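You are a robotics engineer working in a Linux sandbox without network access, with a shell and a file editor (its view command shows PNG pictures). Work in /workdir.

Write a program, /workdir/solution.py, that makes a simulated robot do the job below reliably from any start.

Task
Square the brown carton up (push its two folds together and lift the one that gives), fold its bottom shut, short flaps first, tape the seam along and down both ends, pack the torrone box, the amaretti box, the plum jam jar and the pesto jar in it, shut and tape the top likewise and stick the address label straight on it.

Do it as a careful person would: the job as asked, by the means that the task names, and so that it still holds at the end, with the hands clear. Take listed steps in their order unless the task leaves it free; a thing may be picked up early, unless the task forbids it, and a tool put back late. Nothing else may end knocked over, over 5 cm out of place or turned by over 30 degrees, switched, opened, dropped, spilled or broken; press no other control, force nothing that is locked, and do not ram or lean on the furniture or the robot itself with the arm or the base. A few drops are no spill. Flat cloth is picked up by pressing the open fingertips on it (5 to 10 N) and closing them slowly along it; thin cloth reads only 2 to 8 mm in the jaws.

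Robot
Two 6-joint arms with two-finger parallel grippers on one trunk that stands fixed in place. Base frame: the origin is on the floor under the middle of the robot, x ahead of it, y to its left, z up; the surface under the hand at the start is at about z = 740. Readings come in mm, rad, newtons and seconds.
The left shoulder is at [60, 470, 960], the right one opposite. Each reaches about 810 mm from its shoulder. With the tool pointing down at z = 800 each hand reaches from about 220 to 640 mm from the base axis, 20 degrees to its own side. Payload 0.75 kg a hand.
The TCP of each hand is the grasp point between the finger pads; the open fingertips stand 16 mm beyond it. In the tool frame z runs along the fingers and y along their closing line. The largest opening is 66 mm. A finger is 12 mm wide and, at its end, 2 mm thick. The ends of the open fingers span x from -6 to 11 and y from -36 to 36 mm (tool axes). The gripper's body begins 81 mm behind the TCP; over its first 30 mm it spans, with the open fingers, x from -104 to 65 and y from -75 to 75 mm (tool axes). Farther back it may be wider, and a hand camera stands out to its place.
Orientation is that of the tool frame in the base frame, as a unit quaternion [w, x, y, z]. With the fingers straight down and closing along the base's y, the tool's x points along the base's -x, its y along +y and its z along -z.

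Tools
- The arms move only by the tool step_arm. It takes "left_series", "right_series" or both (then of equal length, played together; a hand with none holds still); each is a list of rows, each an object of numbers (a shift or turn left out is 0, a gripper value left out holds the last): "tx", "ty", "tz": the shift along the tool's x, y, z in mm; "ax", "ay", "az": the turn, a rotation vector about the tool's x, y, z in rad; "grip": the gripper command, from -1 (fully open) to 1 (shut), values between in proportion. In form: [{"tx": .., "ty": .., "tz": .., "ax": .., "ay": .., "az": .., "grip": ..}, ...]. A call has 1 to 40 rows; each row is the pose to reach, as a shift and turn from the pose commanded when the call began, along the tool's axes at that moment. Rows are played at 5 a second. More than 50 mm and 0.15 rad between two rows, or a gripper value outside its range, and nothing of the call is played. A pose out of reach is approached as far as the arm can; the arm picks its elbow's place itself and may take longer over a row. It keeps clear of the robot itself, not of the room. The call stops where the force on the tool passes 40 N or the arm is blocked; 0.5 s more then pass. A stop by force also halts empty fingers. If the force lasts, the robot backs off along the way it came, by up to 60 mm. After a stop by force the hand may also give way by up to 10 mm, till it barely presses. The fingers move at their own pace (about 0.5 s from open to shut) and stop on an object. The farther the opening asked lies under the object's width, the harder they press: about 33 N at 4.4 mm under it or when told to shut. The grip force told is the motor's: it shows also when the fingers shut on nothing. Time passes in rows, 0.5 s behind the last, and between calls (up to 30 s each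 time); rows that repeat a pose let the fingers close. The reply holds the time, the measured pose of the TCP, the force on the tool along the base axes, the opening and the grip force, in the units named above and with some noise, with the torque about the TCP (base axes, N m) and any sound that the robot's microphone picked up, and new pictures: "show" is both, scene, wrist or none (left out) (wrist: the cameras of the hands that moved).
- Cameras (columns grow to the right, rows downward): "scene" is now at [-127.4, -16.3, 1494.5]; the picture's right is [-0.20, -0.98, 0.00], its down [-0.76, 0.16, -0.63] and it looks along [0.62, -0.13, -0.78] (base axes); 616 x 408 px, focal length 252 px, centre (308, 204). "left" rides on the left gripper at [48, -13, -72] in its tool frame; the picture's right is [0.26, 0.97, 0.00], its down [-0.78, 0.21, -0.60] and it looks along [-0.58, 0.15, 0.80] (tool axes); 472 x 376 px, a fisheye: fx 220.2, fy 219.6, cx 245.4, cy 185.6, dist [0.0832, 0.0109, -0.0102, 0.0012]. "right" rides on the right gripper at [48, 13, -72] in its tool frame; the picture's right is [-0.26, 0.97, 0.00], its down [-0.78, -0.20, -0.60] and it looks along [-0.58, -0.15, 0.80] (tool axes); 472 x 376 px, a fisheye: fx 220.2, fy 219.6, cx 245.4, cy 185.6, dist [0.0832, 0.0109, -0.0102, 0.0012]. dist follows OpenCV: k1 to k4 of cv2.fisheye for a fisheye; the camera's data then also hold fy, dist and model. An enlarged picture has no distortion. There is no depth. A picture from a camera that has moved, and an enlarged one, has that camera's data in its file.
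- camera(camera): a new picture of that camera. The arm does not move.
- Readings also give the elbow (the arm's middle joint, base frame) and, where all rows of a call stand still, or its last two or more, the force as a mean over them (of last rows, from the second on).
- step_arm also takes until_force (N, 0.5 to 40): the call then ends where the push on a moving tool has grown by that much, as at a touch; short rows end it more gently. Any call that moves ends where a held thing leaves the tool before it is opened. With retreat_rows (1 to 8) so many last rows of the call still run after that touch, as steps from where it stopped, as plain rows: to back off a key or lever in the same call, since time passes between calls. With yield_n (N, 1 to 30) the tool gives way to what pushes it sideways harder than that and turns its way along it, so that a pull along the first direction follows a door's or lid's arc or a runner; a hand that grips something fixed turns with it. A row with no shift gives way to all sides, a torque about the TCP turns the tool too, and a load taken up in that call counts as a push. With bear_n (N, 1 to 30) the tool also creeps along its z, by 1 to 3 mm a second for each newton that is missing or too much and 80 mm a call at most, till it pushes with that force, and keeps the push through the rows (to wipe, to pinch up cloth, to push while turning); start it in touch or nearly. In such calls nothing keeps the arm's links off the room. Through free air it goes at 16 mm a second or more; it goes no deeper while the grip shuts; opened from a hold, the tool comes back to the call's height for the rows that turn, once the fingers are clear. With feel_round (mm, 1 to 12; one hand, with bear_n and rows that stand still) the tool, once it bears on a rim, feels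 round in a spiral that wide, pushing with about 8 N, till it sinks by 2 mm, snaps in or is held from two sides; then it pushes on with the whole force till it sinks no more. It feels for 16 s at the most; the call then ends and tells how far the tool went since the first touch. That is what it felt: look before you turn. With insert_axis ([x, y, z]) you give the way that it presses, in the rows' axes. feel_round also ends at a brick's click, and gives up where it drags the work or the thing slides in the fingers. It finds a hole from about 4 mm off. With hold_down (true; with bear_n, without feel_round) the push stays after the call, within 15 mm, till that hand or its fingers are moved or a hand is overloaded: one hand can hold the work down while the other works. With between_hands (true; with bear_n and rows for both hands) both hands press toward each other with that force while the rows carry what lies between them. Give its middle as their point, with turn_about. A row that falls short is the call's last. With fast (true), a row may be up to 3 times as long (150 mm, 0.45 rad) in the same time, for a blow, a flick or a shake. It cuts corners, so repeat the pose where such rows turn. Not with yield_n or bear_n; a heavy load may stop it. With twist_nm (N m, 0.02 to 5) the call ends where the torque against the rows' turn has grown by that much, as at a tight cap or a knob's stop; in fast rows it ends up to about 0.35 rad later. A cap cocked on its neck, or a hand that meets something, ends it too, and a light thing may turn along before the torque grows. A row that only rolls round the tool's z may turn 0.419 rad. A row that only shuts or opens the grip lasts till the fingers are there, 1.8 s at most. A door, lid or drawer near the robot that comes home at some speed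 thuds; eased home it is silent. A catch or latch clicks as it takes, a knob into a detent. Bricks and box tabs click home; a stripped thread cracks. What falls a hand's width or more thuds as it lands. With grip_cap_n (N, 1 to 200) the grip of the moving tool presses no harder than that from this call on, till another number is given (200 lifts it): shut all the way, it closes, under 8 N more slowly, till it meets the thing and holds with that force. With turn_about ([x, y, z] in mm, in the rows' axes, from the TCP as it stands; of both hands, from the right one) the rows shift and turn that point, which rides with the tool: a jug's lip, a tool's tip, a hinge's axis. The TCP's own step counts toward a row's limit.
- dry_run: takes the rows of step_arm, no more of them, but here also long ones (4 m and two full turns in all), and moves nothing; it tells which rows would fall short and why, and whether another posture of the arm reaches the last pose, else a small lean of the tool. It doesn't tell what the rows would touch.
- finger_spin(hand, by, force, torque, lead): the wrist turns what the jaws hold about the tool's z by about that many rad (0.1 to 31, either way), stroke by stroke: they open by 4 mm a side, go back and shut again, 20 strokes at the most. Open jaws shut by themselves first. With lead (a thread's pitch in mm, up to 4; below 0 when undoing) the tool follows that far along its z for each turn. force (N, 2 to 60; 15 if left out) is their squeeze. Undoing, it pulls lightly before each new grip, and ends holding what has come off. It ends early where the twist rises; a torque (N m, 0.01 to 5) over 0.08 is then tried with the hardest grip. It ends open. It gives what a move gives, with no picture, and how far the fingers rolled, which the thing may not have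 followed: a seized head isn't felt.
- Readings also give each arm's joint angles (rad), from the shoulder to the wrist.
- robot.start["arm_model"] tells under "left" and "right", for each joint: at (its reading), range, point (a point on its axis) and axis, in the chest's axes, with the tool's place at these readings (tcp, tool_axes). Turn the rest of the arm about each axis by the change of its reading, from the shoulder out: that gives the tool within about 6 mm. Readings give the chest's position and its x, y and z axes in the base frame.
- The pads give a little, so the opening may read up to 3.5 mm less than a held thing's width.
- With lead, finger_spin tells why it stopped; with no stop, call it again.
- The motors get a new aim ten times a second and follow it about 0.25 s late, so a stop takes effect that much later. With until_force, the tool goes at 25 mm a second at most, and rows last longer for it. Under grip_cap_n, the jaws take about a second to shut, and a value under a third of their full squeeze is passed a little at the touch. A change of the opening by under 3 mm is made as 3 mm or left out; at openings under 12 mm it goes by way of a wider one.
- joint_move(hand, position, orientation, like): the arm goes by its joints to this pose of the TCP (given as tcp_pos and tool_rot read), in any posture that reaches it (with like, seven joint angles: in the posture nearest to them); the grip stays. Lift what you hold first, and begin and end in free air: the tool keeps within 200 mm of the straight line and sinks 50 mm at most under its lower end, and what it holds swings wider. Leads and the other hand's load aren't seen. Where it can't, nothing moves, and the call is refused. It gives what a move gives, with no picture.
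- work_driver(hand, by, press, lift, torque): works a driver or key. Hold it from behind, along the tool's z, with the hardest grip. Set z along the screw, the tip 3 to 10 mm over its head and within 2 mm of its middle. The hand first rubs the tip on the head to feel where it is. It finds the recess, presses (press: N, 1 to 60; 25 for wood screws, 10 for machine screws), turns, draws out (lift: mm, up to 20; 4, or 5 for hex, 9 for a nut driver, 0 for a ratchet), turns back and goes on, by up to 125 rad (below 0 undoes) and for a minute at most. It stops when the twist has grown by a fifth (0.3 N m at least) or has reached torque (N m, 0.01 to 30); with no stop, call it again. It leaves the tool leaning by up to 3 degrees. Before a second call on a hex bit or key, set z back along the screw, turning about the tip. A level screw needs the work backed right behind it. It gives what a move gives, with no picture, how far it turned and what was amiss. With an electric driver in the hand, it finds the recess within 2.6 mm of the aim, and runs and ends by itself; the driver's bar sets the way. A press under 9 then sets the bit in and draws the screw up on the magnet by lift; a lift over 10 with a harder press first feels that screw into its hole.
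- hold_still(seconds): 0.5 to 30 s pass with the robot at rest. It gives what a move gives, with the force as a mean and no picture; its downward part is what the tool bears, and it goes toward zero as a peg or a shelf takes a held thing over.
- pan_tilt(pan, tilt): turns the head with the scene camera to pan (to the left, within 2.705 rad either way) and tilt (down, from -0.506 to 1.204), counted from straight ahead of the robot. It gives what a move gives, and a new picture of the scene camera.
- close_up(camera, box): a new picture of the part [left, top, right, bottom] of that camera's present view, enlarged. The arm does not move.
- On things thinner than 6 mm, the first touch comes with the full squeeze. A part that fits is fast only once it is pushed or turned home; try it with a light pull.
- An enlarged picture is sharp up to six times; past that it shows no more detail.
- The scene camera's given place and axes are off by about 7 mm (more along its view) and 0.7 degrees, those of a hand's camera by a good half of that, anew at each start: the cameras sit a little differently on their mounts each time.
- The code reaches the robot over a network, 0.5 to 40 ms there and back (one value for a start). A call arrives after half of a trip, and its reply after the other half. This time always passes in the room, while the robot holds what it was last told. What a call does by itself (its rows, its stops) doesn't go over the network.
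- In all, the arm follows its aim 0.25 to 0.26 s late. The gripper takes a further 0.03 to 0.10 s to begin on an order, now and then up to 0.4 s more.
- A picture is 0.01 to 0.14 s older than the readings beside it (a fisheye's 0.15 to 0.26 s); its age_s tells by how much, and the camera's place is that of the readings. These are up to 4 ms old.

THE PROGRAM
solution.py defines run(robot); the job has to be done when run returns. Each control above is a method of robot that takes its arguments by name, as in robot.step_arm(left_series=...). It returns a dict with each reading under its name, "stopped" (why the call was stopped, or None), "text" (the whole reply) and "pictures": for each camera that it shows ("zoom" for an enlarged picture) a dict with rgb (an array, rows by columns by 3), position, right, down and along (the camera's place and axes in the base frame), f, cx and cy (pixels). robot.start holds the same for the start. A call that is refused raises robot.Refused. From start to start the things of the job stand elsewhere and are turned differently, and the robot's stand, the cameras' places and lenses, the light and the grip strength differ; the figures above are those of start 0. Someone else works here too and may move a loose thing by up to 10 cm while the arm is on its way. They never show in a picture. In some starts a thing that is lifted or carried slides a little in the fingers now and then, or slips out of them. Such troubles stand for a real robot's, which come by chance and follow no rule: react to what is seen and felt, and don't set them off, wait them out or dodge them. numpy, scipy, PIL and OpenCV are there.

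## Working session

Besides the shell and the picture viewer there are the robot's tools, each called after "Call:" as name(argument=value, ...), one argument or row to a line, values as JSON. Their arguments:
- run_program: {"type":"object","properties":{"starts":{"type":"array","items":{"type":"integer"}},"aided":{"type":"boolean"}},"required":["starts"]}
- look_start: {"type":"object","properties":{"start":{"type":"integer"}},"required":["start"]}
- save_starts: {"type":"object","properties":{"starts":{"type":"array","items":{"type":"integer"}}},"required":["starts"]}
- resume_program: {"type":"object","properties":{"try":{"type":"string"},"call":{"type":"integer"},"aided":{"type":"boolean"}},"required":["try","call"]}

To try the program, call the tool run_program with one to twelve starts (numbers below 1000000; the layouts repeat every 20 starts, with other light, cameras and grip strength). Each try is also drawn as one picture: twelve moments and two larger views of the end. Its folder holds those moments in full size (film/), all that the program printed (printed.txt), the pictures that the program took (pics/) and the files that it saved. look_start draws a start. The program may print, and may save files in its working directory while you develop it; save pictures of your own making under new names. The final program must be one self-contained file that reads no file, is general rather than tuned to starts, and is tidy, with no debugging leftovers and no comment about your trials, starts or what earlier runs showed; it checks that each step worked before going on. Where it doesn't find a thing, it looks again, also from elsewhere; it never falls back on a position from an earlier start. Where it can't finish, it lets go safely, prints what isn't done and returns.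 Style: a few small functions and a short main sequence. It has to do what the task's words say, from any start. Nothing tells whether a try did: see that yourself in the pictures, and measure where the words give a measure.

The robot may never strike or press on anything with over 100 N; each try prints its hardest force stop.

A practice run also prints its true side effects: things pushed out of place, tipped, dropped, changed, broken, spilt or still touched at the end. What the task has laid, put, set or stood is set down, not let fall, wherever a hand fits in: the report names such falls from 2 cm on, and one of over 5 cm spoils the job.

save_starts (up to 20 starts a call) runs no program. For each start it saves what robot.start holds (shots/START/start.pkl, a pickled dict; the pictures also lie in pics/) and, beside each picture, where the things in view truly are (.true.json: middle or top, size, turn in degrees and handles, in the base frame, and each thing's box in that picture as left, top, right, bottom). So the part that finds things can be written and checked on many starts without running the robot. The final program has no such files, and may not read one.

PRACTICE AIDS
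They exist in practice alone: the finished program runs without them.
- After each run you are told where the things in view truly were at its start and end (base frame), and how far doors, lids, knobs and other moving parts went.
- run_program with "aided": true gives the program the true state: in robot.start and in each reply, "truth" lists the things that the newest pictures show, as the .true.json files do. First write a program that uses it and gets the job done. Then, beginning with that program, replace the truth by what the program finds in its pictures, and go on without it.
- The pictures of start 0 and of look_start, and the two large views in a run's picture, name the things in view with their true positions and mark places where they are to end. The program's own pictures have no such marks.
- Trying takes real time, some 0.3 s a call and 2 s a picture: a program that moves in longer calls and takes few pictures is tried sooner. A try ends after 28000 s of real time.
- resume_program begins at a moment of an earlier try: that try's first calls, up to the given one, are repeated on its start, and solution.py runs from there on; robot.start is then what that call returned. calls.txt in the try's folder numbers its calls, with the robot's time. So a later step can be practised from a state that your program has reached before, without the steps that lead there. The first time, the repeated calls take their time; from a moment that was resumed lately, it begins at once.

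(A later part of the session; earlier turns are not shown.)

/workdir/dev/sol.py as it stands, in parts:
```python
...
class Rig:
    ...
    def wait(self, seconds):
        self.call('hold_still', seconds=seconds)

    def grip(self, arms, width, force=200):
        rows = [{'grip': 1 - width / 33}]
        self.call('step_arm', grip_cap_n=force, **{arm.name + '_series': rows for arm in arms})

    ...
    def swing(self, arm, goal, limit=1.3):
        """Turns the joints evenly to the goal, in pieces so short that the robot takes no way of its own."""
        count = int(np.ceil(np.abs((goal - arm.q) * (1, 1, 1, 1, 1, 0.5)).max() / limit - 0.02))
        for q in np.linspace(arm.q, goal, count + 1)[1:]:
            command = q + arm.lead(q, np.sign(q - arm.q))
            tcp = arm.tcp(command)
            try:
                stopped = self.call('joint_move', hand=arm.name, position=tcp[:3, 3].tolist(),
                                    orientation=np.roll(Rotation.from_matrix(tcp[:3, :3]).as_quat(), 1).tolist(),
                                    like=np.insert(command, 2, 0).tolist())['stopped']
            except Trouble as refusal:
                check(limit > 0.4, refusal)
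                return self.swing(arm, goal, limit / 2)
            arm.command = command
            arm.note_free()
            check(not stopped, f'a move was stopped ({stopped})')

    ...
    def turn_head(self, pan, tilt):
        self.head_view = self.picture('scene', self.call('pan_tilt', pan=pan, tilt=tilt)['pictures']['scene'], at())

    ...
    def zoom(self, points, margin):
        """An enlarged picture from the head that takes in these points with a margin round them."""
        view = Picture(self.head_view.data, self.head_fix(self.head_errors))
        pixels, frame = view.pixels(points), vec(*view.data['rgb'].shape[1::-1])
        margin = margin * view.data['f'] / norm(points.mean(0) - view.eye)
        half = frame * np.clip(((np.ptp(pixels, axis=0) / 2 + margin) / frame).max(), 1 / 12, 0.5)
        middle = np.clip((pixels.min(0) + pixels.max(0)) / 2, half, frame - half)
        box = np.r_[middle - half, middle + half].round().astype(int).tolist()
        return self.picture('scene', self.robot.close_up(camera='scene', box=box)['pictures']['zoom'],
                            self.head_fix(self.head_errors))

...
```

```bash
cd /workdir && sed -n 60,330p runs/112_start271/calls.txt | awk '{printf "%s:%s:%s ", $1,$2,$4} END{print ""}' | sed 's/step_arm/s/g; s/joint_move/J/g; s/close_up/z/g; s/camera/c/g; s/pan_tilt/P/g; s/hold_still/H/g' | fold -w 220; ls runs/112_start271/pics | grep png | head -130 | tr '\n' ' '; cat mont.py | head -40
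```

```text
60:57.3:H 61:57.3:c 62:58.9:J 63:60.4:J 64:61.4:H 65:61.5:c 66:63.0:J 67:64.6:J 68:65.6:H 69:65.6:c 70:67.6:J 71:68.6:H 72:68.6:c 73:70.2:J 74:71.7:J 75:72.7:H 76:72.8:c 77:74.6:J 78:75.7:H 79:75.7:c 80:77.6:J 81:78.6:H 
82:78.7:c 83:80.3:J 84:81.8:J 85:82.9:H 86:82.9:c 87:84.8:J 88:85.8:H 89:85.8:c 90:88.5:J 91:95.0:z 92:95.3:c 93:95.3:z 94:95.3:c 95:95.8:z 96:95.9:c 97:97.1:z 98:97.2:c 99:97.3:z 100:97.4:c 101:97.6:z 102:97.7:c 103:97.
8:z 104:97.8:c 105:97.9:z 106:98.0:z 107:98.0:z 108:98.0:z 109:103.3:s 110:104.7:J 111:105.7:H 112:105.7:c 113:107.0:s 114:107.7:s 115:108.4:s 116:109.4:H 117:109.5:c 118:110.7:s 119:111.4:s 120:112.9:s 121:113.6:s 122:1
14.7:s 123:115.5:s 124:116.2:s 125:116.9:s 126:117.8:s 127:119.2:s 128:120.2:H 129:120.2:c 130:120.5:z 131:121.5:s 132:123.4:J 133:124.4:H 134:124.4:c 135:125.6:s 136:126.4:s 137:127.4:H 138:127.4:c 139:128.6:s 140:129.4
:s 141:130.1:s 142:131.7:s 143:132.5:s 144:136.0:s 145:136.7:s 146:137.5:s 147:138.4:s 148:139.3:s 149:140.7:s 150:141.7:H 151:141.7:c 152:142.0:z 153:143.5:s 154:145.2:J 155:146.4:J 156:147.4:H 157:147.4:c 158:148.6:s 1
59:149.4:s 160:150.2:s 161:151.2:H 162:151.2:c 163:152.4:s 164:153.1:s 165:153.8:s 166:156.0:s 167:156.7:s 168:159.6:s 169:160.3:s 170:162.6:s 171:163.4:s 172:165.7:s 173:167.8:J 174:169.2:J 175:169.2:c 176:169.3:z 177:1
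70.8:s 178:172.8:J 179:173.9:H 180:173.9:c 181:175.1:s 182:175.9:s 183:176.6:s 184:177.6:H 185:177.6:c 186:178.9:s 187:181.0:s 188:181.7:s 189:184.4:s 190:185.1:s 191:185.9:s 192:186.7:s 193:187.4:s 194:188.4:s 195:189.4
:s 196:190.3:s 197:191.7:s 198:192.7:H 199:192.7:c 200:193.0:z 201:196.3:s 202:198.0:J 203:199.0:H 204:199.0:c 205:200.2:s 206:201.2:H 207:201.3:c 208:202.4:s 209:203.2:s 210:203.9:s 211:205.2:s 212:207.8:s 213:208.7:s 2
14:211.1:s 215:212.0:s 216:214.5:s 217:216.7:J 218:218.0:J 219:218.0:c 220:218.3:z 221:218.9:z 222:220.2:P 223:220.2:c 224:220.4:z 225:221.2:z 226:222.6:P 227:224.3:J 228:225.8:J 229:226.8:H 230:226.8:c 231:228.1:H 232:2
28.1:c 233:229.8:J 234:231.3:J 235:242.8:s 236:245.1:s 237:246.0:s 238:248.4:s 239:249.7:J 240:251.1:J 241:251.1:z 242:251.2:c 243:251.4:z 244:251.8:z 245:253.0:P 246:253.0:c 247:253.3:z 248:254.1:z 249:255.4:P 250:257.2
:J 251:258.7:J 252:259.7:H 253:259.7:c 254:260.9:H 255:261.0:c 256:262.8:J 257:264.3:J 258:271.4:s 259:273.7:s 260:274.6:s 261:277.0:s 262:278.3:J 263:279.6:J 264:279.7:z 265:279.8:c 266:279.9:z 267:280.3:z 268:281.5:P 2
69:281.5:c 270:281.7:z 271:282.2:z 272:283.4:P 273:285.2:J 274:286.8:J 275:287.8:H 276:287.9:c 277:289.1:H 278:289.1:c 279:290.9:J 280:292.5:J 281:297.8:s 282:300.1:s 283:300.8:s 284:303.2:s 285:304.5:J 286:305.8:J 287:3
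05.9:z 288:305.9:c 289:306.1:z 290:306.4:z 291:307.6:P 292:307.6:c 293:307.8:z 294:308.3:z 295:309.5:P 296:311.3:J 297:312.9:J 298:313.9:H 299:314.0:c 300:315.2:H 301:315.2:c 302:317.1:J 303:318.7:J 304:323.4:s 305:325.7
:s 306:326.4:s 307:328.8:s 308:330.1:J 309:331.4:J 310:332.1:s 311:334.5:s 312:335.2:s 313:337.6:s 314:338.9:J 315:340.2:J 316:340.2:z 317:340.8:z 318:341.1:z 319:341.5:z 320:343.3:s 321:345.2:J 322:347.0:J 323:348.0:H 3
24:348.0:c 325:349.0:s 326:351.5:s 327:352.8:s 328:353.8:H 329:353.8:c 330:356.4:s 
000_left.png 000_right.png 000_scene.png 003_scene.png 004_scene.png 005_zoom.png 006_scene.png 007_zoom.png 008_zoom.png 009_zoom.png 012_left.png 016_left.png 019_left.png 023_left.png 027_left.png 032_left.png 036_left.png 039_left.png 043_left.png 046_left.png 050_left.png 053_left.png 059_right.png 063_right.png 066_right.png 070_right.png 074_right.png 079_right.png 083_right.png 087_right.png 091_right.png 094_right.png 099_right.png 103_right.png 105_zoom.png 107_scene.png 108_zoom.png 109_scene.png 110_zoom.png 111_scene.png 112_zoom.png 113_scene.png 114_zoom.png 115_scene.png 116_zoom.png 117_scene.png 118_zoom.png 119_scene.png 120_zoom.png 121_zoom.png 122_zoom.png 123_zoom.png 128_right.png 134_right.png 147_right.png 148_zoom.png 153_left.png 157_left.png 172_left.png 173_zoom.png 179_left.png 184_left.png 199_scene.png 200_zoom.png 204_left.png 209_left.png 225_left.png 226_zoom.png 231_left.png 234_left.png 247_scene.png 248_zoom.png 249_zoom.png 250_scene.png 251_scene.png 252_zoom.png 253_zoom.png 254_scene.png 258_left.png 260_left.png 270_zoom.png 271_scene.png 272_zoom.png 273_zoom.png 274_scene.png 275_scene.png 276_zoom.png 277_zoom.png 278_scene.png 282_left.png 284_left.png 294_zoom.png 295_scene.png 296_zoom.png 297_zoom.png 298_scene.png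 299_scene.png 300_zoom.png 301_zoom.png 302_scene.png 306_left.png 308_left.png 318_zoom.png 319_scene.png 320_zoom.png 321_zoom.png 322_scene.png 323_scene.png 324_zoom.png 325_zoom.png 326_scene.png 330_left.png 332_left.png 348_zoom.png 349_zoom.png 350_zoom.png 351_zoom.png 357_left.png 362_left.png 367_left.png 376_zoom.png 381_left.png 389_left.png 393_left.png 402_zoom.png 407_left.png 414_left.png 418_left.png 423_left.png 436_scene.png import sys
from PIL import Image, ImageDraw
def montage(files,out,cols=3,scale=1.0,crop=None,labels=None):
    ims=[Image.open(f).convert('RGB') if isinstance(f,str) else f for f in files]
    if crop: ims=[i.crop(crop) for i in ims]
    ims=[i.resize((int(i.width*scale),int(i.height*scale)),Image.LANCZOS) for i in ims]
    w=max(i.width for i in ims);h=max(i.height for i in ims)
    rows=(len(ims)+cols-1)//cols
    M=Image.new('RGB',(w*cols,h*rows))
    d=ImageDraw.Draw(M)
    for k,i in enumerate(ims):
        M.paste(i,((k%cols)*w,(k//cols)*h))
        t=labels[k] if labels else (files[k].split('/')[-1][:-4] if isinstance(files[k],str) else str(k))
        d.rectangle([(k%cols)*w,(k//cols)*h,(k%cols)*w+6*len(t)+4,(k//cols)*h+12],fill=(0,0,0))
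        d.text(((k%cols)*w+2,(k//cols)*h),t,fill=(255,255,0))
    M.save(out)
if __name__=='__main__':
    import argparse
    a=argparse.ArgumentParser();a.add_argument('f',nargs='+');a.add_argument('-o',default='v/m.png');a.add_argument('-c',type=int,default=3);a.add_argument('-s',type=float,default=1.0);a.add_argument('--crop')
    a=a.parse_args()
    montage(a.f,a.o,a.c,a.s,tuple(map(int,a.crop.split(','))) if a.crop else None)
```

```bash
cd /workdir && cat src/p5.py src/p4.py
```

```text
# ------------------------------------------------------------------------------------------------------ the robot

REST = vec(0, -0.1, 1.75, 0, 1.45, 0)
HEAD = -0.1, 0.9


class Rig:
    """The robot with what it knows: moves its arms and finds things."""

    def __init__(self, robot):
        self.robot = robot
        self.arms = self.left, self.right = Arm('left', robot.start), Arm('right', robot.start)
        self.head_errors, self.head_view, self.balance = np.zeros(6), None, {}
        self.edges, self.balked = (0, -np.inf, np.inf), []
        self.carton, self.gun, self.label, self.leaflet = Carton(), Gun(), Label(), Leaflet()
        self.goods = [Box('torrone box', is_blue, (130, 45, 30)), Box('amaretti box', is_orange, (110, 55, 36)),
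                      Jar('plum jam jar', tint=-1), Jar('pesto jar', tint=1)]

    def call(self, control, **arguments):
        try:
            reply = getattr(self.robot, control)(**arguments)
        except self.robot.Refused as refusal:
            raise Trouble(f'the robot refused a move ({refusal})') from refusal
        for arm in self.arms:
            arm.read(reply)
        return reply

    def wait(self, seconds):
        self.call('hold_still', seconds=seconds)

    def grip(self, arms, width, force=200):
        rows = [{'grip': 1 - width / 33}]
        self.call('step_arm', grip_cap_n=force, **{arm.name + '_series': rows for arm in arms})

    def play(self, paths, speed=180, turn=35, touch=False):
        """Moves the hands together in straight lines through their poses; with touch they may end up pressing."""
        steps = subdivide([[arm.pose if arm.aim is None else arm.aim, *path] for arm, path in paths.items()],
                          speed / 5, turn / 5)
        plans = [arm.plan(poses) for arm, poses in zip(paths, steps)]
        tcps = [plan.tcps[:1] + rows for plan, rows in zip(plans, subdivide([plan.tcps for plan in plans], 48, 8))]
        for first in range(0, len(tcps[0]) - 1, 40):
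            rows = [rows_from(poses[first], poses[first + 1:first + 41]) for poses in tcps]
            stopped = self.call('step_arm', **{f'{arm.name}_series': own for arm, own in zip(paths, rows)})['stopped']
            if stopped:
                self.recover(stopped, paths)
                done = (first + int(re.search(r'\d+', stopped)[0])) * len(steps[0]) // len(tcps[0])
                return self.play({arm: poses[done:] for arm, poses in zip(paths, steps)}, speed, turn, touch)
        for arm, plan in zip(paths, plans):
            arm.aim, arm.command, arm.heading = plan[1:]
            if not touch:
                arm.note_free()

    def recover(self, stopped, moving):
        """A stop resets both commands. Work can go on only if it took a mere touch for a hold that was lost."""
        pressing = {arm: [arm.aim] for arm in self.arms if arm not in moving and arm.aim is not None}
        for arm in self.arms:
            arm.command = arm.q + arm.lead(arm.q, 0)
            arm.note_free()
        check('held thing' in stopped and not any(arm.held for arm in self.arms if arm.name + ' hand' in stopped),
              f'a move was stopped ({stopped})')
        if pressing:
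            self.play(pressing, speed=40, touch=True)

    def reach(self, paths, **pace):
        """As play, but goes on till the hands have really arrived."""
        for limit in (22, 13, 8):
            self.play(paths, **pace)
            misses = {arm: distance(arm.pose, path[-1]) for arm, path in paths.items()}
            self.balked += [path[-1] for arm, path in paths.items() if misses[arm] >= limit]
            check(max(misses.values()) < limit, 'a hand is held up')
            paths = {arm: path[-1:] for arm, path in paths.items() if misses[arm] > 1.2}
            if not paths:
                return

    def push(self, paths, **pace):
        """Follows the poses against a load, aiming beyond each by as much as the soft arms have given way."""
        for poses in zip(*paths.values()):
            self.play({arm: [arm.beyond(pose)] for arm, pose in zip(paths, poses)}, touch=True, **pace)

    def things(self):
        return [thing for thing in (self.carton, self.gun, self.label, self.leaflet, *self.goods)
                if thing.x is not None and thing not in (self.left.held, self.right.held)]

    def solids(self, *spared):
        return [part for thing in self.things() if thing not in spared for part in thing.solid(thing.x)]

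    def obstacles(self, *spared):
        return [TABLE_TOP, *TRUNK, *self.solids(*spared)]

    def other(self, arm):
        return self.right if arm is self.left else self.left

    def clearance(self, arm, track, parts):
        bodies = [arm.body(q) for q in track]
        points, thickness = (np.concatenate(values) for values in zip(*bodies))
        return (gaps(points, parts) - thickness).min()

    def room(self, paths, *spared, also=()):
        """How near the arms come to things or to their joints' limits along these paths; -inf beyond their reach."""
        least, parts = np.inf, [*TRUNK, *self.solids(*spared), *also]
        for arm, path in paths.items():
            track = arm.track(path)
            if track is None:
                return -np.inf
            least = min(least, self.clearance(arm, track, parts), self.clearance(arm, track, [TABLE_TOP]) + 20,
                        150 * arm.slack(track).min() - 12)
        return least

    def both(self, path_of):
        return {arm: path_of(arm.side) for arm in self.arms}

    def route(self, arm, goal):
        """A way through free air for the joints: straight, else by postures drawn back from its two ends."""
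        parts, start = self.obstacles() + self.other(arm).parts(), arm.q
        needed = min(25, self.clearance(arm, [start, goal], parts) - 3)

        def free(a, b):
            track = np.linspace(a, b, 2 + int(norm(b - a) / 0.08))
            return arm.slack(track[1:]).min() > 0 and self.clearance(arm, track, parts) >= needed

        def exits(q):
            shifts = grid((0, -0.35, 0.35), (-0.15, -0.3, -0.55), (0, -0.45), [0], [0], [0])
            return [q] + [via for via in (*q + shifts, np.r_[REST[:3], q[3:]]) if free(q, via)]

        def length(way):
            return sum(norm((b - a) * (1, 1, 1, 0.4, 0.4, 0.2)) for a, b in pairwise([start, *way, goal]))

        if free(start, goal):
            return [goal]
        for way in sorted(product(exits(start), exits(goal)), key=length):
            if free(*way):
                return [*way, goal]
        raise Trouble(f'the {arm.name} arm has no free way')

    def swing(self, arm, goal, limit=1.3):
        """Turns the joints evenly to the goal, in pieces so short that the robot takes no way of its own."""
        count = int(np.ceil(np.abs((goal - arm.q) * (1, 1, 1, 1, 1, 0.5)).max() / limit - 0.02))
        for q in np.linspace(arm.q, goal, count + 1)[1:]:
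            command = q + arm.lead(q, np.sign(q - arm.q))
            tcp = arm.tcp(command)
            try:
                stopped = self.call('joint_move', hand=arm.name, position=tcp[:3, 3].tolist(),
                                    orientation=np.roll(Rotation.from_matrix(tcp[:3, :3]).as_quat(), 1).tolist(),
                                    like=np.insert(command, 2, 0).tolist())['stopped']
            except Trouble as refusal:
                check(limit > 0.4, refusal)
                return self.swing(arm, goal, limit / 2)
            arm.command = command
            arm.note_free()
            check(not stopped, f'a move was stopped ({stopped})')

    def travel_to(self, arm, goal):
        for q in self.route(arm, goal):
            self.swing(arm, q)

    def travel(self, paths):
        """Takes each hand to its first pose, in a posture from which it can follow the others."""
        for arm, path in paths.items():
            track = arm.track(path)
            check(track is not None, f'the {arm.name} arm cannot reach its work')
            self.travel_to(arm, track[0])

    def rest(self, *arms):
        for arm in arms or self.arms:
            self.travel_to(arm, REST)

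    def picture(self, camera, data, fix):
        """The first picture of each camera sets its white balance, by the table."""
        if camera not in self.balance:
            colours = Picture(data, fix).from_above(span(280, 600, 8), span(-600, 350, 8))
            table = np.median(colours[(warmth(colours) < -0.12) & (colours[..., 2] > 70)], 0)
            self.balance[camera] = TABLE_COLOUR / table * table.mean() / TABLE_COLOUR.mean()
        return Picture(data, fix, self.balance[camera])

    def head_fix(self, errors):
        told = self.head_view.told
        return told @ at(*errors[:3]) @ turned(*errors[3:]) @ inv(told)

    def turn_head(self, pan, tilt):
        self.head_view = self.picture('scene', self.call('pan_tilt', pan=pan, tilt=tilt)['pictures']['scene'], at())

    def overview(self):
        return self.picture('scene', self.robot.camera(camera='scene')['pictures']['scene'],
                            self.head_fix(self.head_errors))

    def zoom(self, points, margin):
        """An enlarged picture from the head that takes in these points with a margin round them."""
        view = Picture(self.head_view.data, self.head_fix(self.head_errors))
        pixels, frame = view.pixels(points), vec(*view.data['rgb'].shape[1::-1])
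        margin = margin * view.data['f'] / norm(points.mean(0) - view.eye)
        half = frame * np.clip(((np.ptp(pixels, axis=0) / 2 + margin) / frame).max(), 1 / 12, 0.5)
        middle = np.clip((pixels.min(0) + pixels.max(0)) / 2, half, frame - half)
        box = np.r_[middle - half, middle + half].round().astype(int).tolist()
        return self.picture('scene', self.robot.close_up(camera='scene', box=box)['pictures']['zoom'],
                            self.head_fix(self.head_errors))

    def hand_view(self, arm):
        self.wait(0.5)
        data = self.robot.camera(camera=arm.name)['pictures'][arm.name]
        return self.picture(arm.name, data, arm.camera_fix(arm.q, arm.errors))

    def surroundings(self, thing):
        """What a thing's outline may be seen against, other than the table."""
        near, right, left = self.edges
        floor = [((-700, near + 12), (right, 1500)), ((near, 1500), (left - 12, 1500))]
        return ([block(at(), *ends, (TABLE - 1, TABLE)) for ends in floor]
                + [part for other in self.things() if other is not thing for part in other.visible(other.x)])

    def fitted(self, thing, x, picture):
        """The thing's state as fitted from x on, and the share of its outline that the picture confirms."""
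        hidden_by = [*TRUNK, *self.left.parts(), *self.right.parts(), *thing.screens(x)]
        if isinstance(thing, Box):
            hidden_by += in_front(self.surroundings(thing), picture.eye)
        shape, style = thing.sharpest(x)
        try:
            x, share = fit(shape, x, thing.spread, [picture], style, hidden_by)
            for _ in thing.loose:
                x = thing.with_flaps_read(x, picture, hidden_by)
                x, share = fit(shape, x, thing.spread, [picture], style, hidden_by)
        except Trouble:
            return x, 0
        return x, share

    def measure(self, thing, guesses, picture):
        """Takes over the best of the fits from these guesses, if the picture bears it out."""
        x, share = max((self.fitted(thing, guess, picture) for guess in guesses), key=lambda option: option[1])
        found = thing.shows_enough(x, picture, share)
        if found:
            thing.x, thing.loose, thing.dropped = x, (), False
        return found

    def search(self, thing, picture, x, region, turns):
        """The likeliest state of the thing in a region, leaving out where other things are."""
        places = grid(*(span(*ends, thing.style.step * 1.25) for ends in region))
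        free = gaps(np.c_[places, np.full(len(places), TABLE + 10)], self.solids(thing)) > 15
        near, right, left = self.edges
        places = places[free & (places[:, 0] > near - 15) & (places[:, 1] > right) & (places[:, 1] < left)]
        places = places[thing.likely(picture, places)] if len(places) else places
        if not len(places):
            return x
        return sweep(picture, thing, thing.trials(x, turns), places)

    def look_near(self, thing, x, arm=None):
        """Looks for the thing close to x, from the head or from a hand."""
        picture = self.hand_view(arm) if arm else self.zoom(corners(thing.visible(x)), 50)
        best = self.search(thing, picture, x, x[:2, None] + (-thing.stray, thing.stray), x[2] + span(-12, 12, 4))
        return self.measure(thing, [best, x] if norm(best[:2] - x[:2]) > 12 else [best], picture)

    def look_round(self, thing, arm=None):
        """Looks for the thing round where it last was, then wherever it may be."""
        picture = self.hand_view(arm) if arm else self.overview()
        x = thing.first_guess() if thing.x is None else thing.x
        near = [] if thing.x is None else [(x[:2, None] + (-140, 140), x[2] + vec(*thing.turns))]
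        return any(self.look_near(thing, self.search(thing, picture, x, region, turns), arm)
                   for region, turns in [*near, (thing.region, thing.turns)])

    def look_elsewhere(self, thing):
        """Looks round with the head turned toward the thing, and then from a hand, if that is idle."""
        x, y = np.mean(thing.region, 1) if thing.x is None else thing.x[:2]
        arm = self.left if y > -100 else self.right
        self.turn_head(np.arctan2(y, 550), 1.0)
        found = self.look_round(thing)
        self.turn_head(*HEAD)
        if not found and norm(arm.q - REST) < 0.2:
            for q in viewpoints(self, arm, vec(x, y, TABLE), 3):
                if not found:
                    self.travel_to(arm, q)
                    found = self.look_round(thing, arm)
            self.rest(arm)
        return found

    def find(self, thing):
        """Finds the thing, and returns how far it is from where it was."""
        before = thing.x
        if not (before is not None and not thing.dropped and self.look_near(thing, before) or self.look_round(thing)):
            thing.dropped = before is not None
            check(self.look_elsewhere(thing), f'the {thing.name} is not to be seen')
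        return np.inf if before is None else norm(thing.x[:2] - before[:2]) + abs(thing.x[2] - before[2])


# -------------------------------------------------------------------------------------------------------- things

LENGTH, WIDTH, CARD, FLAP = 230.0, 160.0, 3.5, 81.5
LONG_WALL, SHORT_WALL = 55.6, 52.0
NEAR, RIGHT, FAR, LEFT = range(4)
HUB, HANDLE = at(-104.5, 59.5), at(-182, 33.5, -6)
LABEL_HEIGHT = 75.0
Resting = namedtuple('Resting', 'roll pitch height')


class Thing:
    """Something on the table. Its state x begins with its place and its yaw.

    solid gives the room that it takes up, visible the parts to look for, screens those that may hide them.
    """
    spread = vec(30, 30, 15)
    stray, enough = 30, 0.4
    x, loose, dropped = None, (), False

    def first_guess(self):
        return np.zeros(3)

    def pose_of(self, x):
        return spot(*x[:3])

    @property
    def pose(self):
        return self.pose_of(self.x)

    @property
    def fallen(self):
        return self.x is not None and any(self.x[3:] > 0.5)

    def put(self, pose):
        self.x = np.r_[pose[:2, 3], yaw_of(pose), self.x[3:]]

    @property
    def rough_style(self):
        return self.style

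    def trials(self, x, turns):
        return [[turn] for turn in turns]

    def visible(self, x):
        return self.solid(x)

    def sharpest(self, x):
        """The shape and the style by which it is measured."""
        return self.visible, self.style

    def screens(self, x):
        return []

    def likely(self, picture, places):
        return np.full(len(places), True)

    def merit(self, x, picture):
        return 0

    def shows_enough(self, x, picture, share):
        return share >= self.enough


class Box(Thing):
    spread = vec(1, 1, 2)
    stray, enough = 65, 0.45
    turns = span(-90, 80, 10)
    region = (205, 700), (-220, 560)
    squeeze, opening, mass = 10, 66, 0.1
    grasp_height, grasp_turns = 17, (0, 180)

    def __init__(self, name, colour, size):
        self.name, self.colour, self.size = name, colour, vec(*size)

    def solid(self, x):
        length, width, height = self.size
        return [block(spot(*x[:3]), (-length / 2, length / 2), (-width / 2, width / 2), (0, height))]

    @property
    def style(self):
        return Style(is_warm) if self.colour is is_orange else Style(off_table, is_table)

    @property
    def rough_style(self):
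        return Style(self.colour)

    @property
    def thickness(self):
        return self.size[1]

    def grasps(self, for_work):
        return [at(z=self.grasp_height) @ rz(turn) @ ry(lean) @ DOWN
                for lean in ([0] if for_work else [0, 25, -25]) for turn in self.grasp_turns]

    def top_colours(self, picture, places, height):
        points = np.c_[places, np.full(len(places), TABLE + height)]
        return picture.colours(points[:, None] + grid((-12, 0, 12), (-12, 0, 12), [0]))

    def likely(self, picture, places):
        return self.colour(self.top_colours(picture, places, self.size[2])).mean(1) > 0.3


class Jar(Box):
    """x goes on with its tilt: 0 standing, 90 fallen over with its lid toward its yaw."""
    rough_style = Style(is_jar)
    squeeze, mass = 15, 0.15
    grasp_height, grasp_turns = 20, span(0, 330, 30)

    def __init__(self, name, tint):
        super().__init__(name, is_metal, (54, 54, 60))
        self.tint = tint

    def first_guess(self):
        return np.zeros(4)

    @property
    def spread(self):
        return vec(2, 2, 4 if self.fallen else 1e-3, 1e-3)

    def pose_of(self, x):
        return spot(*x[:3]) @ (at(z=26) @ ry(90) @ at(z=-30) if x[3] > 45 else at())

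    def trials(self, x, turns):
        if self.dropped:
            return [(0, 0), *grid(span(0, 345, 15), [90])]
        return grid(turns, [90]) if self.fallen else [(0, 0)]

    def solid(self, x):
        return [disc(self.pose_of(x), 27, (0, 60))]

    def visible(self, x):
        return [disc(self.pose_of(x), 23.5, (4, 60))]

    def lid(self, x):
        return [disc(self.pose_of(x), 24, (59.5, 60))]

    def sharpest(self, x):
        return super().sharpest(x) if x[3] > 45 else (self.lid, Style(is_lid, anything))

    def grasps(self, for_work):
        if self.fallen and not for_work:
            return [at(z=22) @ ry(-lean) @ rz(turn) @ DOWN @ at(z=3) for lean in (45, 55, 35, 90) for turn in (0, 180)]
        return super().grasps(for_work)

    def likely(self, picture, places):
        if self.dropped or self.fallen:
            return is_jar(self.top_colours(picture, places, 30)).mean(1) > 0.3
        return super().likely(picture, places)

    def merit(self, x, picture):
        return 2 * self.contrast(x, picture) - (0.3 if x[3] > 45 else 2 * self.mottling(x, picture))

    def shows_enough(self, x, picture, share):
        return share >= self.enough and (x[3] < 45 or self.contrast(x, picture) > 0.04)

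    def contrast(self, x, picture):
        """How plainly the filling differs from the lid in the way of its tint: greener, or less green."""
        points = apply(self.pose_of(x), grid(span(-20, 20, 5), span(-20, 20, 5), span(5, 60, 5)))
        filling, lid = (first_hit(picture.eye, points, [disc(self.pose_of(x), 22, z)]) for z in ((4, 33), (47, 60)))
        green = np.nan_to_num(greenness(picture.colours(points[None])[0]))
        filling, lid = (green[part].sum() / (part.sum() + 10) for part in (filling < lid, lid < filling))
        return self.tint * (filling - lid)

    def mottling(self, x, picture):
        """How uneven the picture is where the top of the lid should be."""
        points = apply(self.pose_of(x), grid(span(-14, 14, 2), span(-14, 14, 2), [60]))
        shades = np.log(np.nan_to_num(picture.colours(points[None])[0]) + 6)
        return np.abs(shades - np.median(shades, 0)).mean()


class Label(Thing):
    """The label on its feeder; its x axis runs along it, away from the end that stands over the feeder's edge."""
    name, style = 'label', Style(is_white)
    turns = span(-50, 50, 10)
    region = (400, 720), (-100, 350)
    enough = 0.7
    opening, thickness = 10, 0

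    def solid(self, x):
        """The feeder, and a wide berth round the sticky end."""
        return [block(spot(*x[:3]), (-33, 87), (-62, 62), (0, LABEL_HEIGHT)),
                block(spot(*x[:3]), (-69, -33), (-50, 50), (LABEL_HEIGHT - 12, LABEL_HEIGHT + 12))]

    def visible(self, x):
        return [block(spot(*x[:3]), (-57, 57), (-38, 38), (LABEL_HEIGHT, LABEL_HEIGHT + 0.2))]


class Leaflet(Thing):
    """The sheet that leans at the back of the table; its place is the middle of its foot."""
    name, style = 'leaflet', Style(is_lid, is_table, 10)
    turns = span(-15, 15, 5)
    region = (480, 840), (-480, 120)
    enough = 0.15

    def solid(self, x):
        return [block(spot(*x[:3]) @ ry(27), (0, 100), (-210, 210), (0, 297))]

    def visible(self, x):
        return [block(spot(*x[:3]) @ ry(27), (0, 2), (-210, 210), (0, 120))]


class Gun(Thing):
    """Its place is that of its hub; x goes on with the number of the way in which it rests, 0 unless it has fallen.

    Its own frame lies in the roller, with x from the handle to the roller and z away from the plate.
    size is that of its roll.
    """
    name, style = 'tape gun', Style(is_red, None, 5, 20)
    spread = vec(30, 30, 15, 1e-3)
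    turns = span(-50, 70, 6)
    region = (240, 740), (-880, -120)
    restings = [Resting(0, 0, 29), Resting(180, 4, 29), Resting(-90, 21.2, 54.5), Resting(-90, -48.3, 54.5)]
    size, squeeze, mass = vec(109, 109, 53), 200, 0.3

    def first_guess(self):
        return np.zeros(4)

    def resting(self, x):
        return self.restings[round(x[3])]

    @property
    def on_edge(self):
        """Whether it stands on the rim of its roll, with the plate to its right."""
        return self.resting(self.x).roll == -90

    @property
    def thickness(self):
        return self.size[2] if self.on_edge else 22

    @property
    def opening(self):
        return 66 if self.fallen else 45

    def trials(self, x, turns):
        return grid(span(-180, 174, 6), range(len(self.restings))) if self.dropped else grid(turns, [x[3]])

    def frame(self, x):
        roll, pitch, height = self.resting(x)
        return spot(*x[:3]) @ at(z=height) @ ry(-pitch) @ rx(roll) @ inv(HUB)

    def grasps(self, for_work):
        """It is taken by its handle, or across its roll where it stands on edge."""
        frame = inv(self.pose) @ self.frame(self.x)
        points = [(0, -2, 80)] if self.on_edge else [apply(frame, (x, HANDLE[1, 3], 0)) + (0, 0, -6)
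                                                     for x in ((-210, -240) if self.fallen else (-182, -225))]
        hands = (at(*point) @ ry(lean) @ rz(turn) @ DOWN
                 for lean, point, turn in product((0, -25, 25), points, (0, 180)))
        parts = self.dull_parts(frame) + self.red_parts(frame)
        return [hand for hand in hands if gaps(apply(hand, hand_points(66)), parts).min() > 3]

    def solid(self, x):
        return self.dull_parts(self.frame(x)) + self.red_parts(self.frame(x), (-1, 1))

    def visible(self, x):
        return self.red_parts(self.frame(x), {0: [1], 180: [-1]}.get(self.resting(x).roll, [-1, 1]))

    def screens(self, x):
        return self.dull_parts(self.frame(x))

    def likely(self, picture, places):
        return off_table(picture.colours(np.c_[places, np.full(len(places), TABLE + 42)][None])[0])

    def merit(self, x, picture):
        """How well the red and the orange in the picture agree with where the gun would show them."""
        frame = self.frame(x)
        points = apply(frame, (-150, 45, 0)) + grid(span(-200, 200, 7), span(-200, 200, 7), [0])
        dull, colours = self.dull_parts(frame), picture.colours(points[None])[0]
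        red, tape, plate = (first_hit(picture.eye, points, parts)
                            for parts in (self.red_parts(frame, (-1, 1)), dull[:2], dull[2:]))
        red, tape = red < np.minimum(tape, plate), tape < np.minimum(red, plate)
        return (2 * np.sum(red & is_red(colours)) / (np.sum(red | is_red(colours)) + 20)
                + np.sum(tape & is_orange(colours)) / (np.sum(tape) + 20))

    def shows_enough(self, x, picture, share):
        """The hub alone does not tell which way the gun points."""
        handle = apply(self.frame(x), grid(span(-295, -175, 5), [HANDLE[1, 3]], [0]))
        return share >= self.enough and is_red(picture.colours(handle[None])).sum() > 4

    @staticmethod
    def red_parts(frame, sides=(1,)):
        return [*(disc(frame @ HUB, 37, side * vec(24, 24.5)) for side in sides),
                block(frame, (-295, -166), (23, 44), (-18, 18))]

    @staticmethod
    def dull_parts(frame):
        return [disc(frame @ HUB, 54.5, (-23.5, 23.5)), disc(frame, 12, (-25, 25)),
                block(frame, (-70, 0), (-5, 45), (-29, -25)), block(frame, (-180, -70), (10, 76), (-29, -25))]


class Carton(Thing):
    """x goes on with the angle of its walls and those of its four upper flaps, counted inward from straight up.

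    Lying, its place is the middle of the wall underneath; standing, it is its own middle, with y along the seam.
    loose names the flaps that have been bent since they were last seen, strips counts the runs of tape on top.
    """
    name = 'carton'
    turns = span(-48, 48, 6)
    region = (260, 560), (-380, 80)
    enough = 0.45
    stance, strips = 'flat', 0

    def first_guess(self):
        return vec(0, 0, 0, 2, 0, 0, 0, 0)

    @property
    def style(self):
        return Style(is_card, is_table, 8, 4) if self.stance in ('flat', 'lying') else Style(is_lit_card, None, 8, 4)

    @property
    def spread(self):
        walls, flaps = {'flat': (1e-3, 1e-3), 'lying': (5, 1e-3)}.get(self.stance, (0.7, 3))
        return vec(30, 30, 15, walls, *[flaps] * 4)

    def trials(self, x, turns):
        return grid(turns, span(6, 86, 10) if self.stance == 'lying' else [x[3]],
                    *([x[4 + wall], *[-60, 0, 50] * (wall in self.loose)] for wall in range(4)))

    def with_flaps_read(self, x, picture, hidden_by):
        """x with each loose flap at the angle at which its free edges show best, apart from those of other parts."""
        def score(angle):
            flap = self.solid(np.r_[x[:4 + wall], angle, x[5 + wall:]])[3 * wall + 1]
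            edges = outline([flap], picture.eye, 6, hidden_by + others)
            apart = norm(unit(edges.points - picture.eye)[:, None] - taken, axis=2).min(1) > 0.007
            edges = Edges(*(values[apart & (edges.local[:, 2] > 8 - FLAP / 2)] for values in edges))
            strengths = colour_steps(picture, edges, 3, Style(is_lit_card, anything))[1] if len(edges.points) else []
            return np.minimum(strengths, 20).sum() / (len(strengths) + 10) + 2 * (abs(angle - self.x[4 + wall]) < 10)

        x = x.copy()
        for wall in self.loose:
            others = [part for number, part in enumerate(self.solid(x)) if number != 3 * wall + 1]
            taken = unit(outline(others, picture.eye, 3, hidden_by).points - picture.eye)
            x[4 + wall] = max(span(-80, 92 if wall in (NEAR, FAR) else 120, 4), key=score)
        return x

    def middle(self, x):
        if self.stance in ('flat', 'lying'):
            return spot(*x[:3]) @ at(z=CARD) @ rx(-x[3]) @ at(y=-WIDTH / 2) @ rx(x[3]) @ ry(-90)
        return spot(*x[:3]) @ at(z=LONG_WALL + (FLAP if self.stance == 'inverted' else CARD / 2))

    def walls(self, x):
        """For each wall its half length and height, and its frame: x along it, y inward, z up."""
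        side = apply(rz(x[3]), (0, -WIDTH / 2, 0))
        corners = [vec(0, end * LENGTH / 2, 0) + way * side for end, way in ((1, -1), (-1, -1), (-1, 1), (1, 1))]
        return [(norm(b - a) / 2, height, self.middle(x) @ at(*(a + b) / 2) @ rz(np.degrees(
            np.arctan2(*(b - a)[1::-1]))) @ at(y=-CARD / 2))
            for (a, b), height in zip(pairwise(corners + corners[:1]), [LONG_WALL, SHORT_WALL] * 2)]

    def solid(self, x):
        parts, card = [], (-CARD / 2, CARD / 2)
        for (length, height, frame), angle in zip(self.walls(x), x[4:]):
            below = 90 if self.stance == 'upright' else 0
            parts += [block(frame, (-length - 1.5, length + 1.5), card, (-height, height))]
            parts += [block(hinge, (1.5 - length, length - 1.5), card, (0, FLAP)) for hinge in (
                frame @ at(z=height) @ rx(-angle), frame @ ry(180) @ at(z=height) @ rx(-below))]
        return parts
```

```bash
cd /workdir && P=runs/112_start271/pics; python3 mont.py $P/173_zoom.png $P/179_left.png $P/184_left.png $P/199_scene.png $P/200_zoom.png $P/204_left.png $P/209_left.png $P/225_left.png $P/231_left.png $P/234_left.png $P/247_scene.png $P/248_zoom.png -c 4 -s 0.7 -o v/a.png; ls $P | grep -v png | head -5
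```

```text
000_left.json
000_right.json
000_scene.json
003_scene.json
004_scene.json
```

View /workdir/v/a.png

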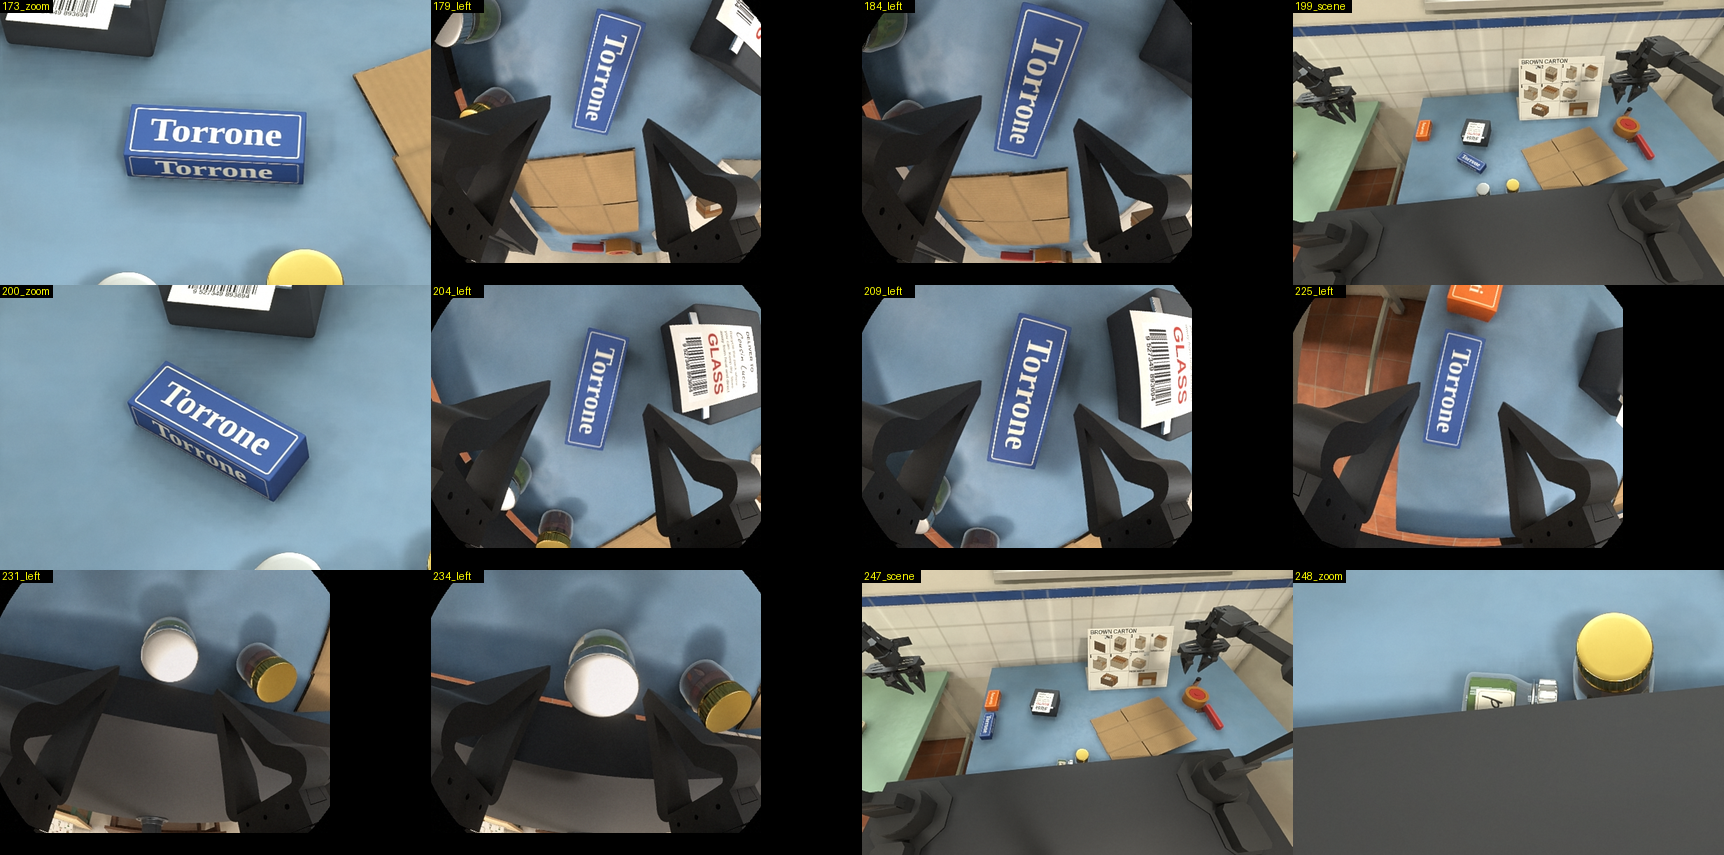

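```bash
cd /workdir && P=runs/112_start271/pics; python3 mont.py $P/258_left.png $P/260_left.png $P/282_left.png $P/284_left.png $P/351_zoom.png $P/357_left.png $P/362_left.png $P/367_left.png $P/376_zoom.png $P/381_left.png $P/389_left.png $P/393_left.png  -c 4 -s 0.8 -o v/a.png; sed -n '/^def back_off/,$p' src/p9.py; sed -n '/^def viewpoints/,/^def /p' src/p6.py; cat go.sh; cat brief.sh
```

```text
def back_off(rig):
    """Sets down what the hands still hold, and takes them clear of the work."""
    for arm in rig.arms:
        with suppress(Trouble):
            empty_hand(rig, arm)
            ways = ([at(z=height) @ arm.pose @ at(z=-back) for height in (0, up)]
                    for up, back in ((90, 40), (40, 40), (0, 30), (30, 0)))
            rig.play({arm: next((way for way in ways if arm.follow(way, arm.q) is not None), [arm.pose])}, speed=90)
    for arm in rig.arms:
        with suppress(Trouble):
            if not arm.held:
                rig.rest(arm)


def insist(rig, step, *arguments, tries=5):
    """Does the step; after a trouble backs off and tries again."""
    for left in reversed(range(tries)):
        try:
            check(not any(arm.held for arm in rig.arms), 'a hand cannot set down what it holds')
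            return step(rig, *arguments)
        except Trouble:
            back_off(rig)
            if not left:
                raise


def job(rig):
    """The steps in their order. In the carton the low boxes go to the ends, where the short flaps dip in."""
    torrone, amaretti, plum, pesto = rig.goods
    return [('calibrate the arms and cameras', survey),
            ('find the things', find_things),
            ('make room to work', make_room),
            ('slide the flat carton clear', slide_flat),
            ('square the carton up', square_up),
            ('stand it on its head', stand_on_head),
            ('fold the short bottom flaps', fold_short_flaps),
            ('fold the long bottom flaps', fold_long_flaps),
            ('tape the bottom', tape_seam),
            ('turn the carton upright', turn_upright),
            ('spread the long top flaps', spread_long_flaps),
            ('spread the short top flaps', spread_short_flaps),
            ('pack the torrone box', pack, torrone, at(0, -46, 7)),
            ('push it to the right end', push_to_end, rig.right, torrone),
            ('pack the amaretti box', pack, amaretti, at(0, 46, 7)),
            ('push it to the left end', push_to_end, rig.left, amaretti),
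            ('pack the plum jam jar', pack, plum, at(38, -3, 3.5)),
            ('pack the pesto jar', pack, pesto, at(-38, -3, 3.5)),
            ('fold the short top flaps', fold_short_flaps),
            ('fold the long top flaps', fold_long_flaps),
            ('tape the top', tape_seam),
            ('stick the label on', stick_label),
            ('press it down', press_label),
            ('put the tape gun back', put_gun_back)]


def run(robot):
    rig = Rig(robot)
    steps = job(rig)
    for done, (_, step, *arguments) in enumerate(steps):
        try:
            insist(rig, step, *arguments)
        except Trouble as trouble:
            print(f'Stopped, as {trouble}. Not done: ' + '; '.join(name for name, *_ in steps[done:]) + '.')
            return
    print('The carton is packed, taped and labelled.')
def viewpoints(rig, arm, target, count):
    """Postures, as unlike as possible, in which the hand's camera looks at the target."""
    options = []
    low, high = (-70, -70, -180, 0, -180, 270), (70, 70, 180, 55, 180, 470)
    for x, y, side, slant, roll, back in np.random.default_rng(0).uniform(low, high, (900, 6)):
        pose = at(*target + (x, y, 0)) @ rz(side) @ ry(slant) @ DOWN @ rz(roll) @ at(z=-back) @ ry(17) @ at(-45, 0, 88)
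        if len(options) < 5 * count and pose[2, 3] > 900 and pose[0, 3] > 230:
            options += [q for q in arm.postures(pose) if q[4] > 0.3 and abs(q[3]) < 1.8 and arm.slack(q) > 0.3
                        and rig.clearance(arm, [q], rig.obstacles()) > 50]
    check(options, f'the {arm.name} hand has no place to look from')
    chosen = [arm.q]
    for _ in range(count):
        chosen.append(max(options, key=lambda q: norm((q - chosen) * (3, 2, 2, 1.5, 1.5, 0.7), axis=1).min()))
    return sorted(chosen[1:], key=lambda q: q[5])


def gather_views(rig):
#!/bin/bash
# go.sh 'args of drive' : builds and sets the dev wrapper
cd /workdir; ./build.sh; printf "import sys; sys.path.insert(0,'/workdir/dev')\nfrom harness import *\ndef run(robot): drive(robot,$1)\n" > solution.py
#!/bin/bash
# brief.sh [run] : only troubles and the last step reached
cd /workdir/runs; N=${1:-$(ls | sort | tail -1 | cut -c1-3)}; for d in ${N}_*; do echo "# $d $(grep '^==' $d/say.txt | tail -1)"; grep -v '^==' $d/say.txt | grep "${2:-RETRY\|FAIL\|!!}" | cut -c1-${3:-170}; done
```

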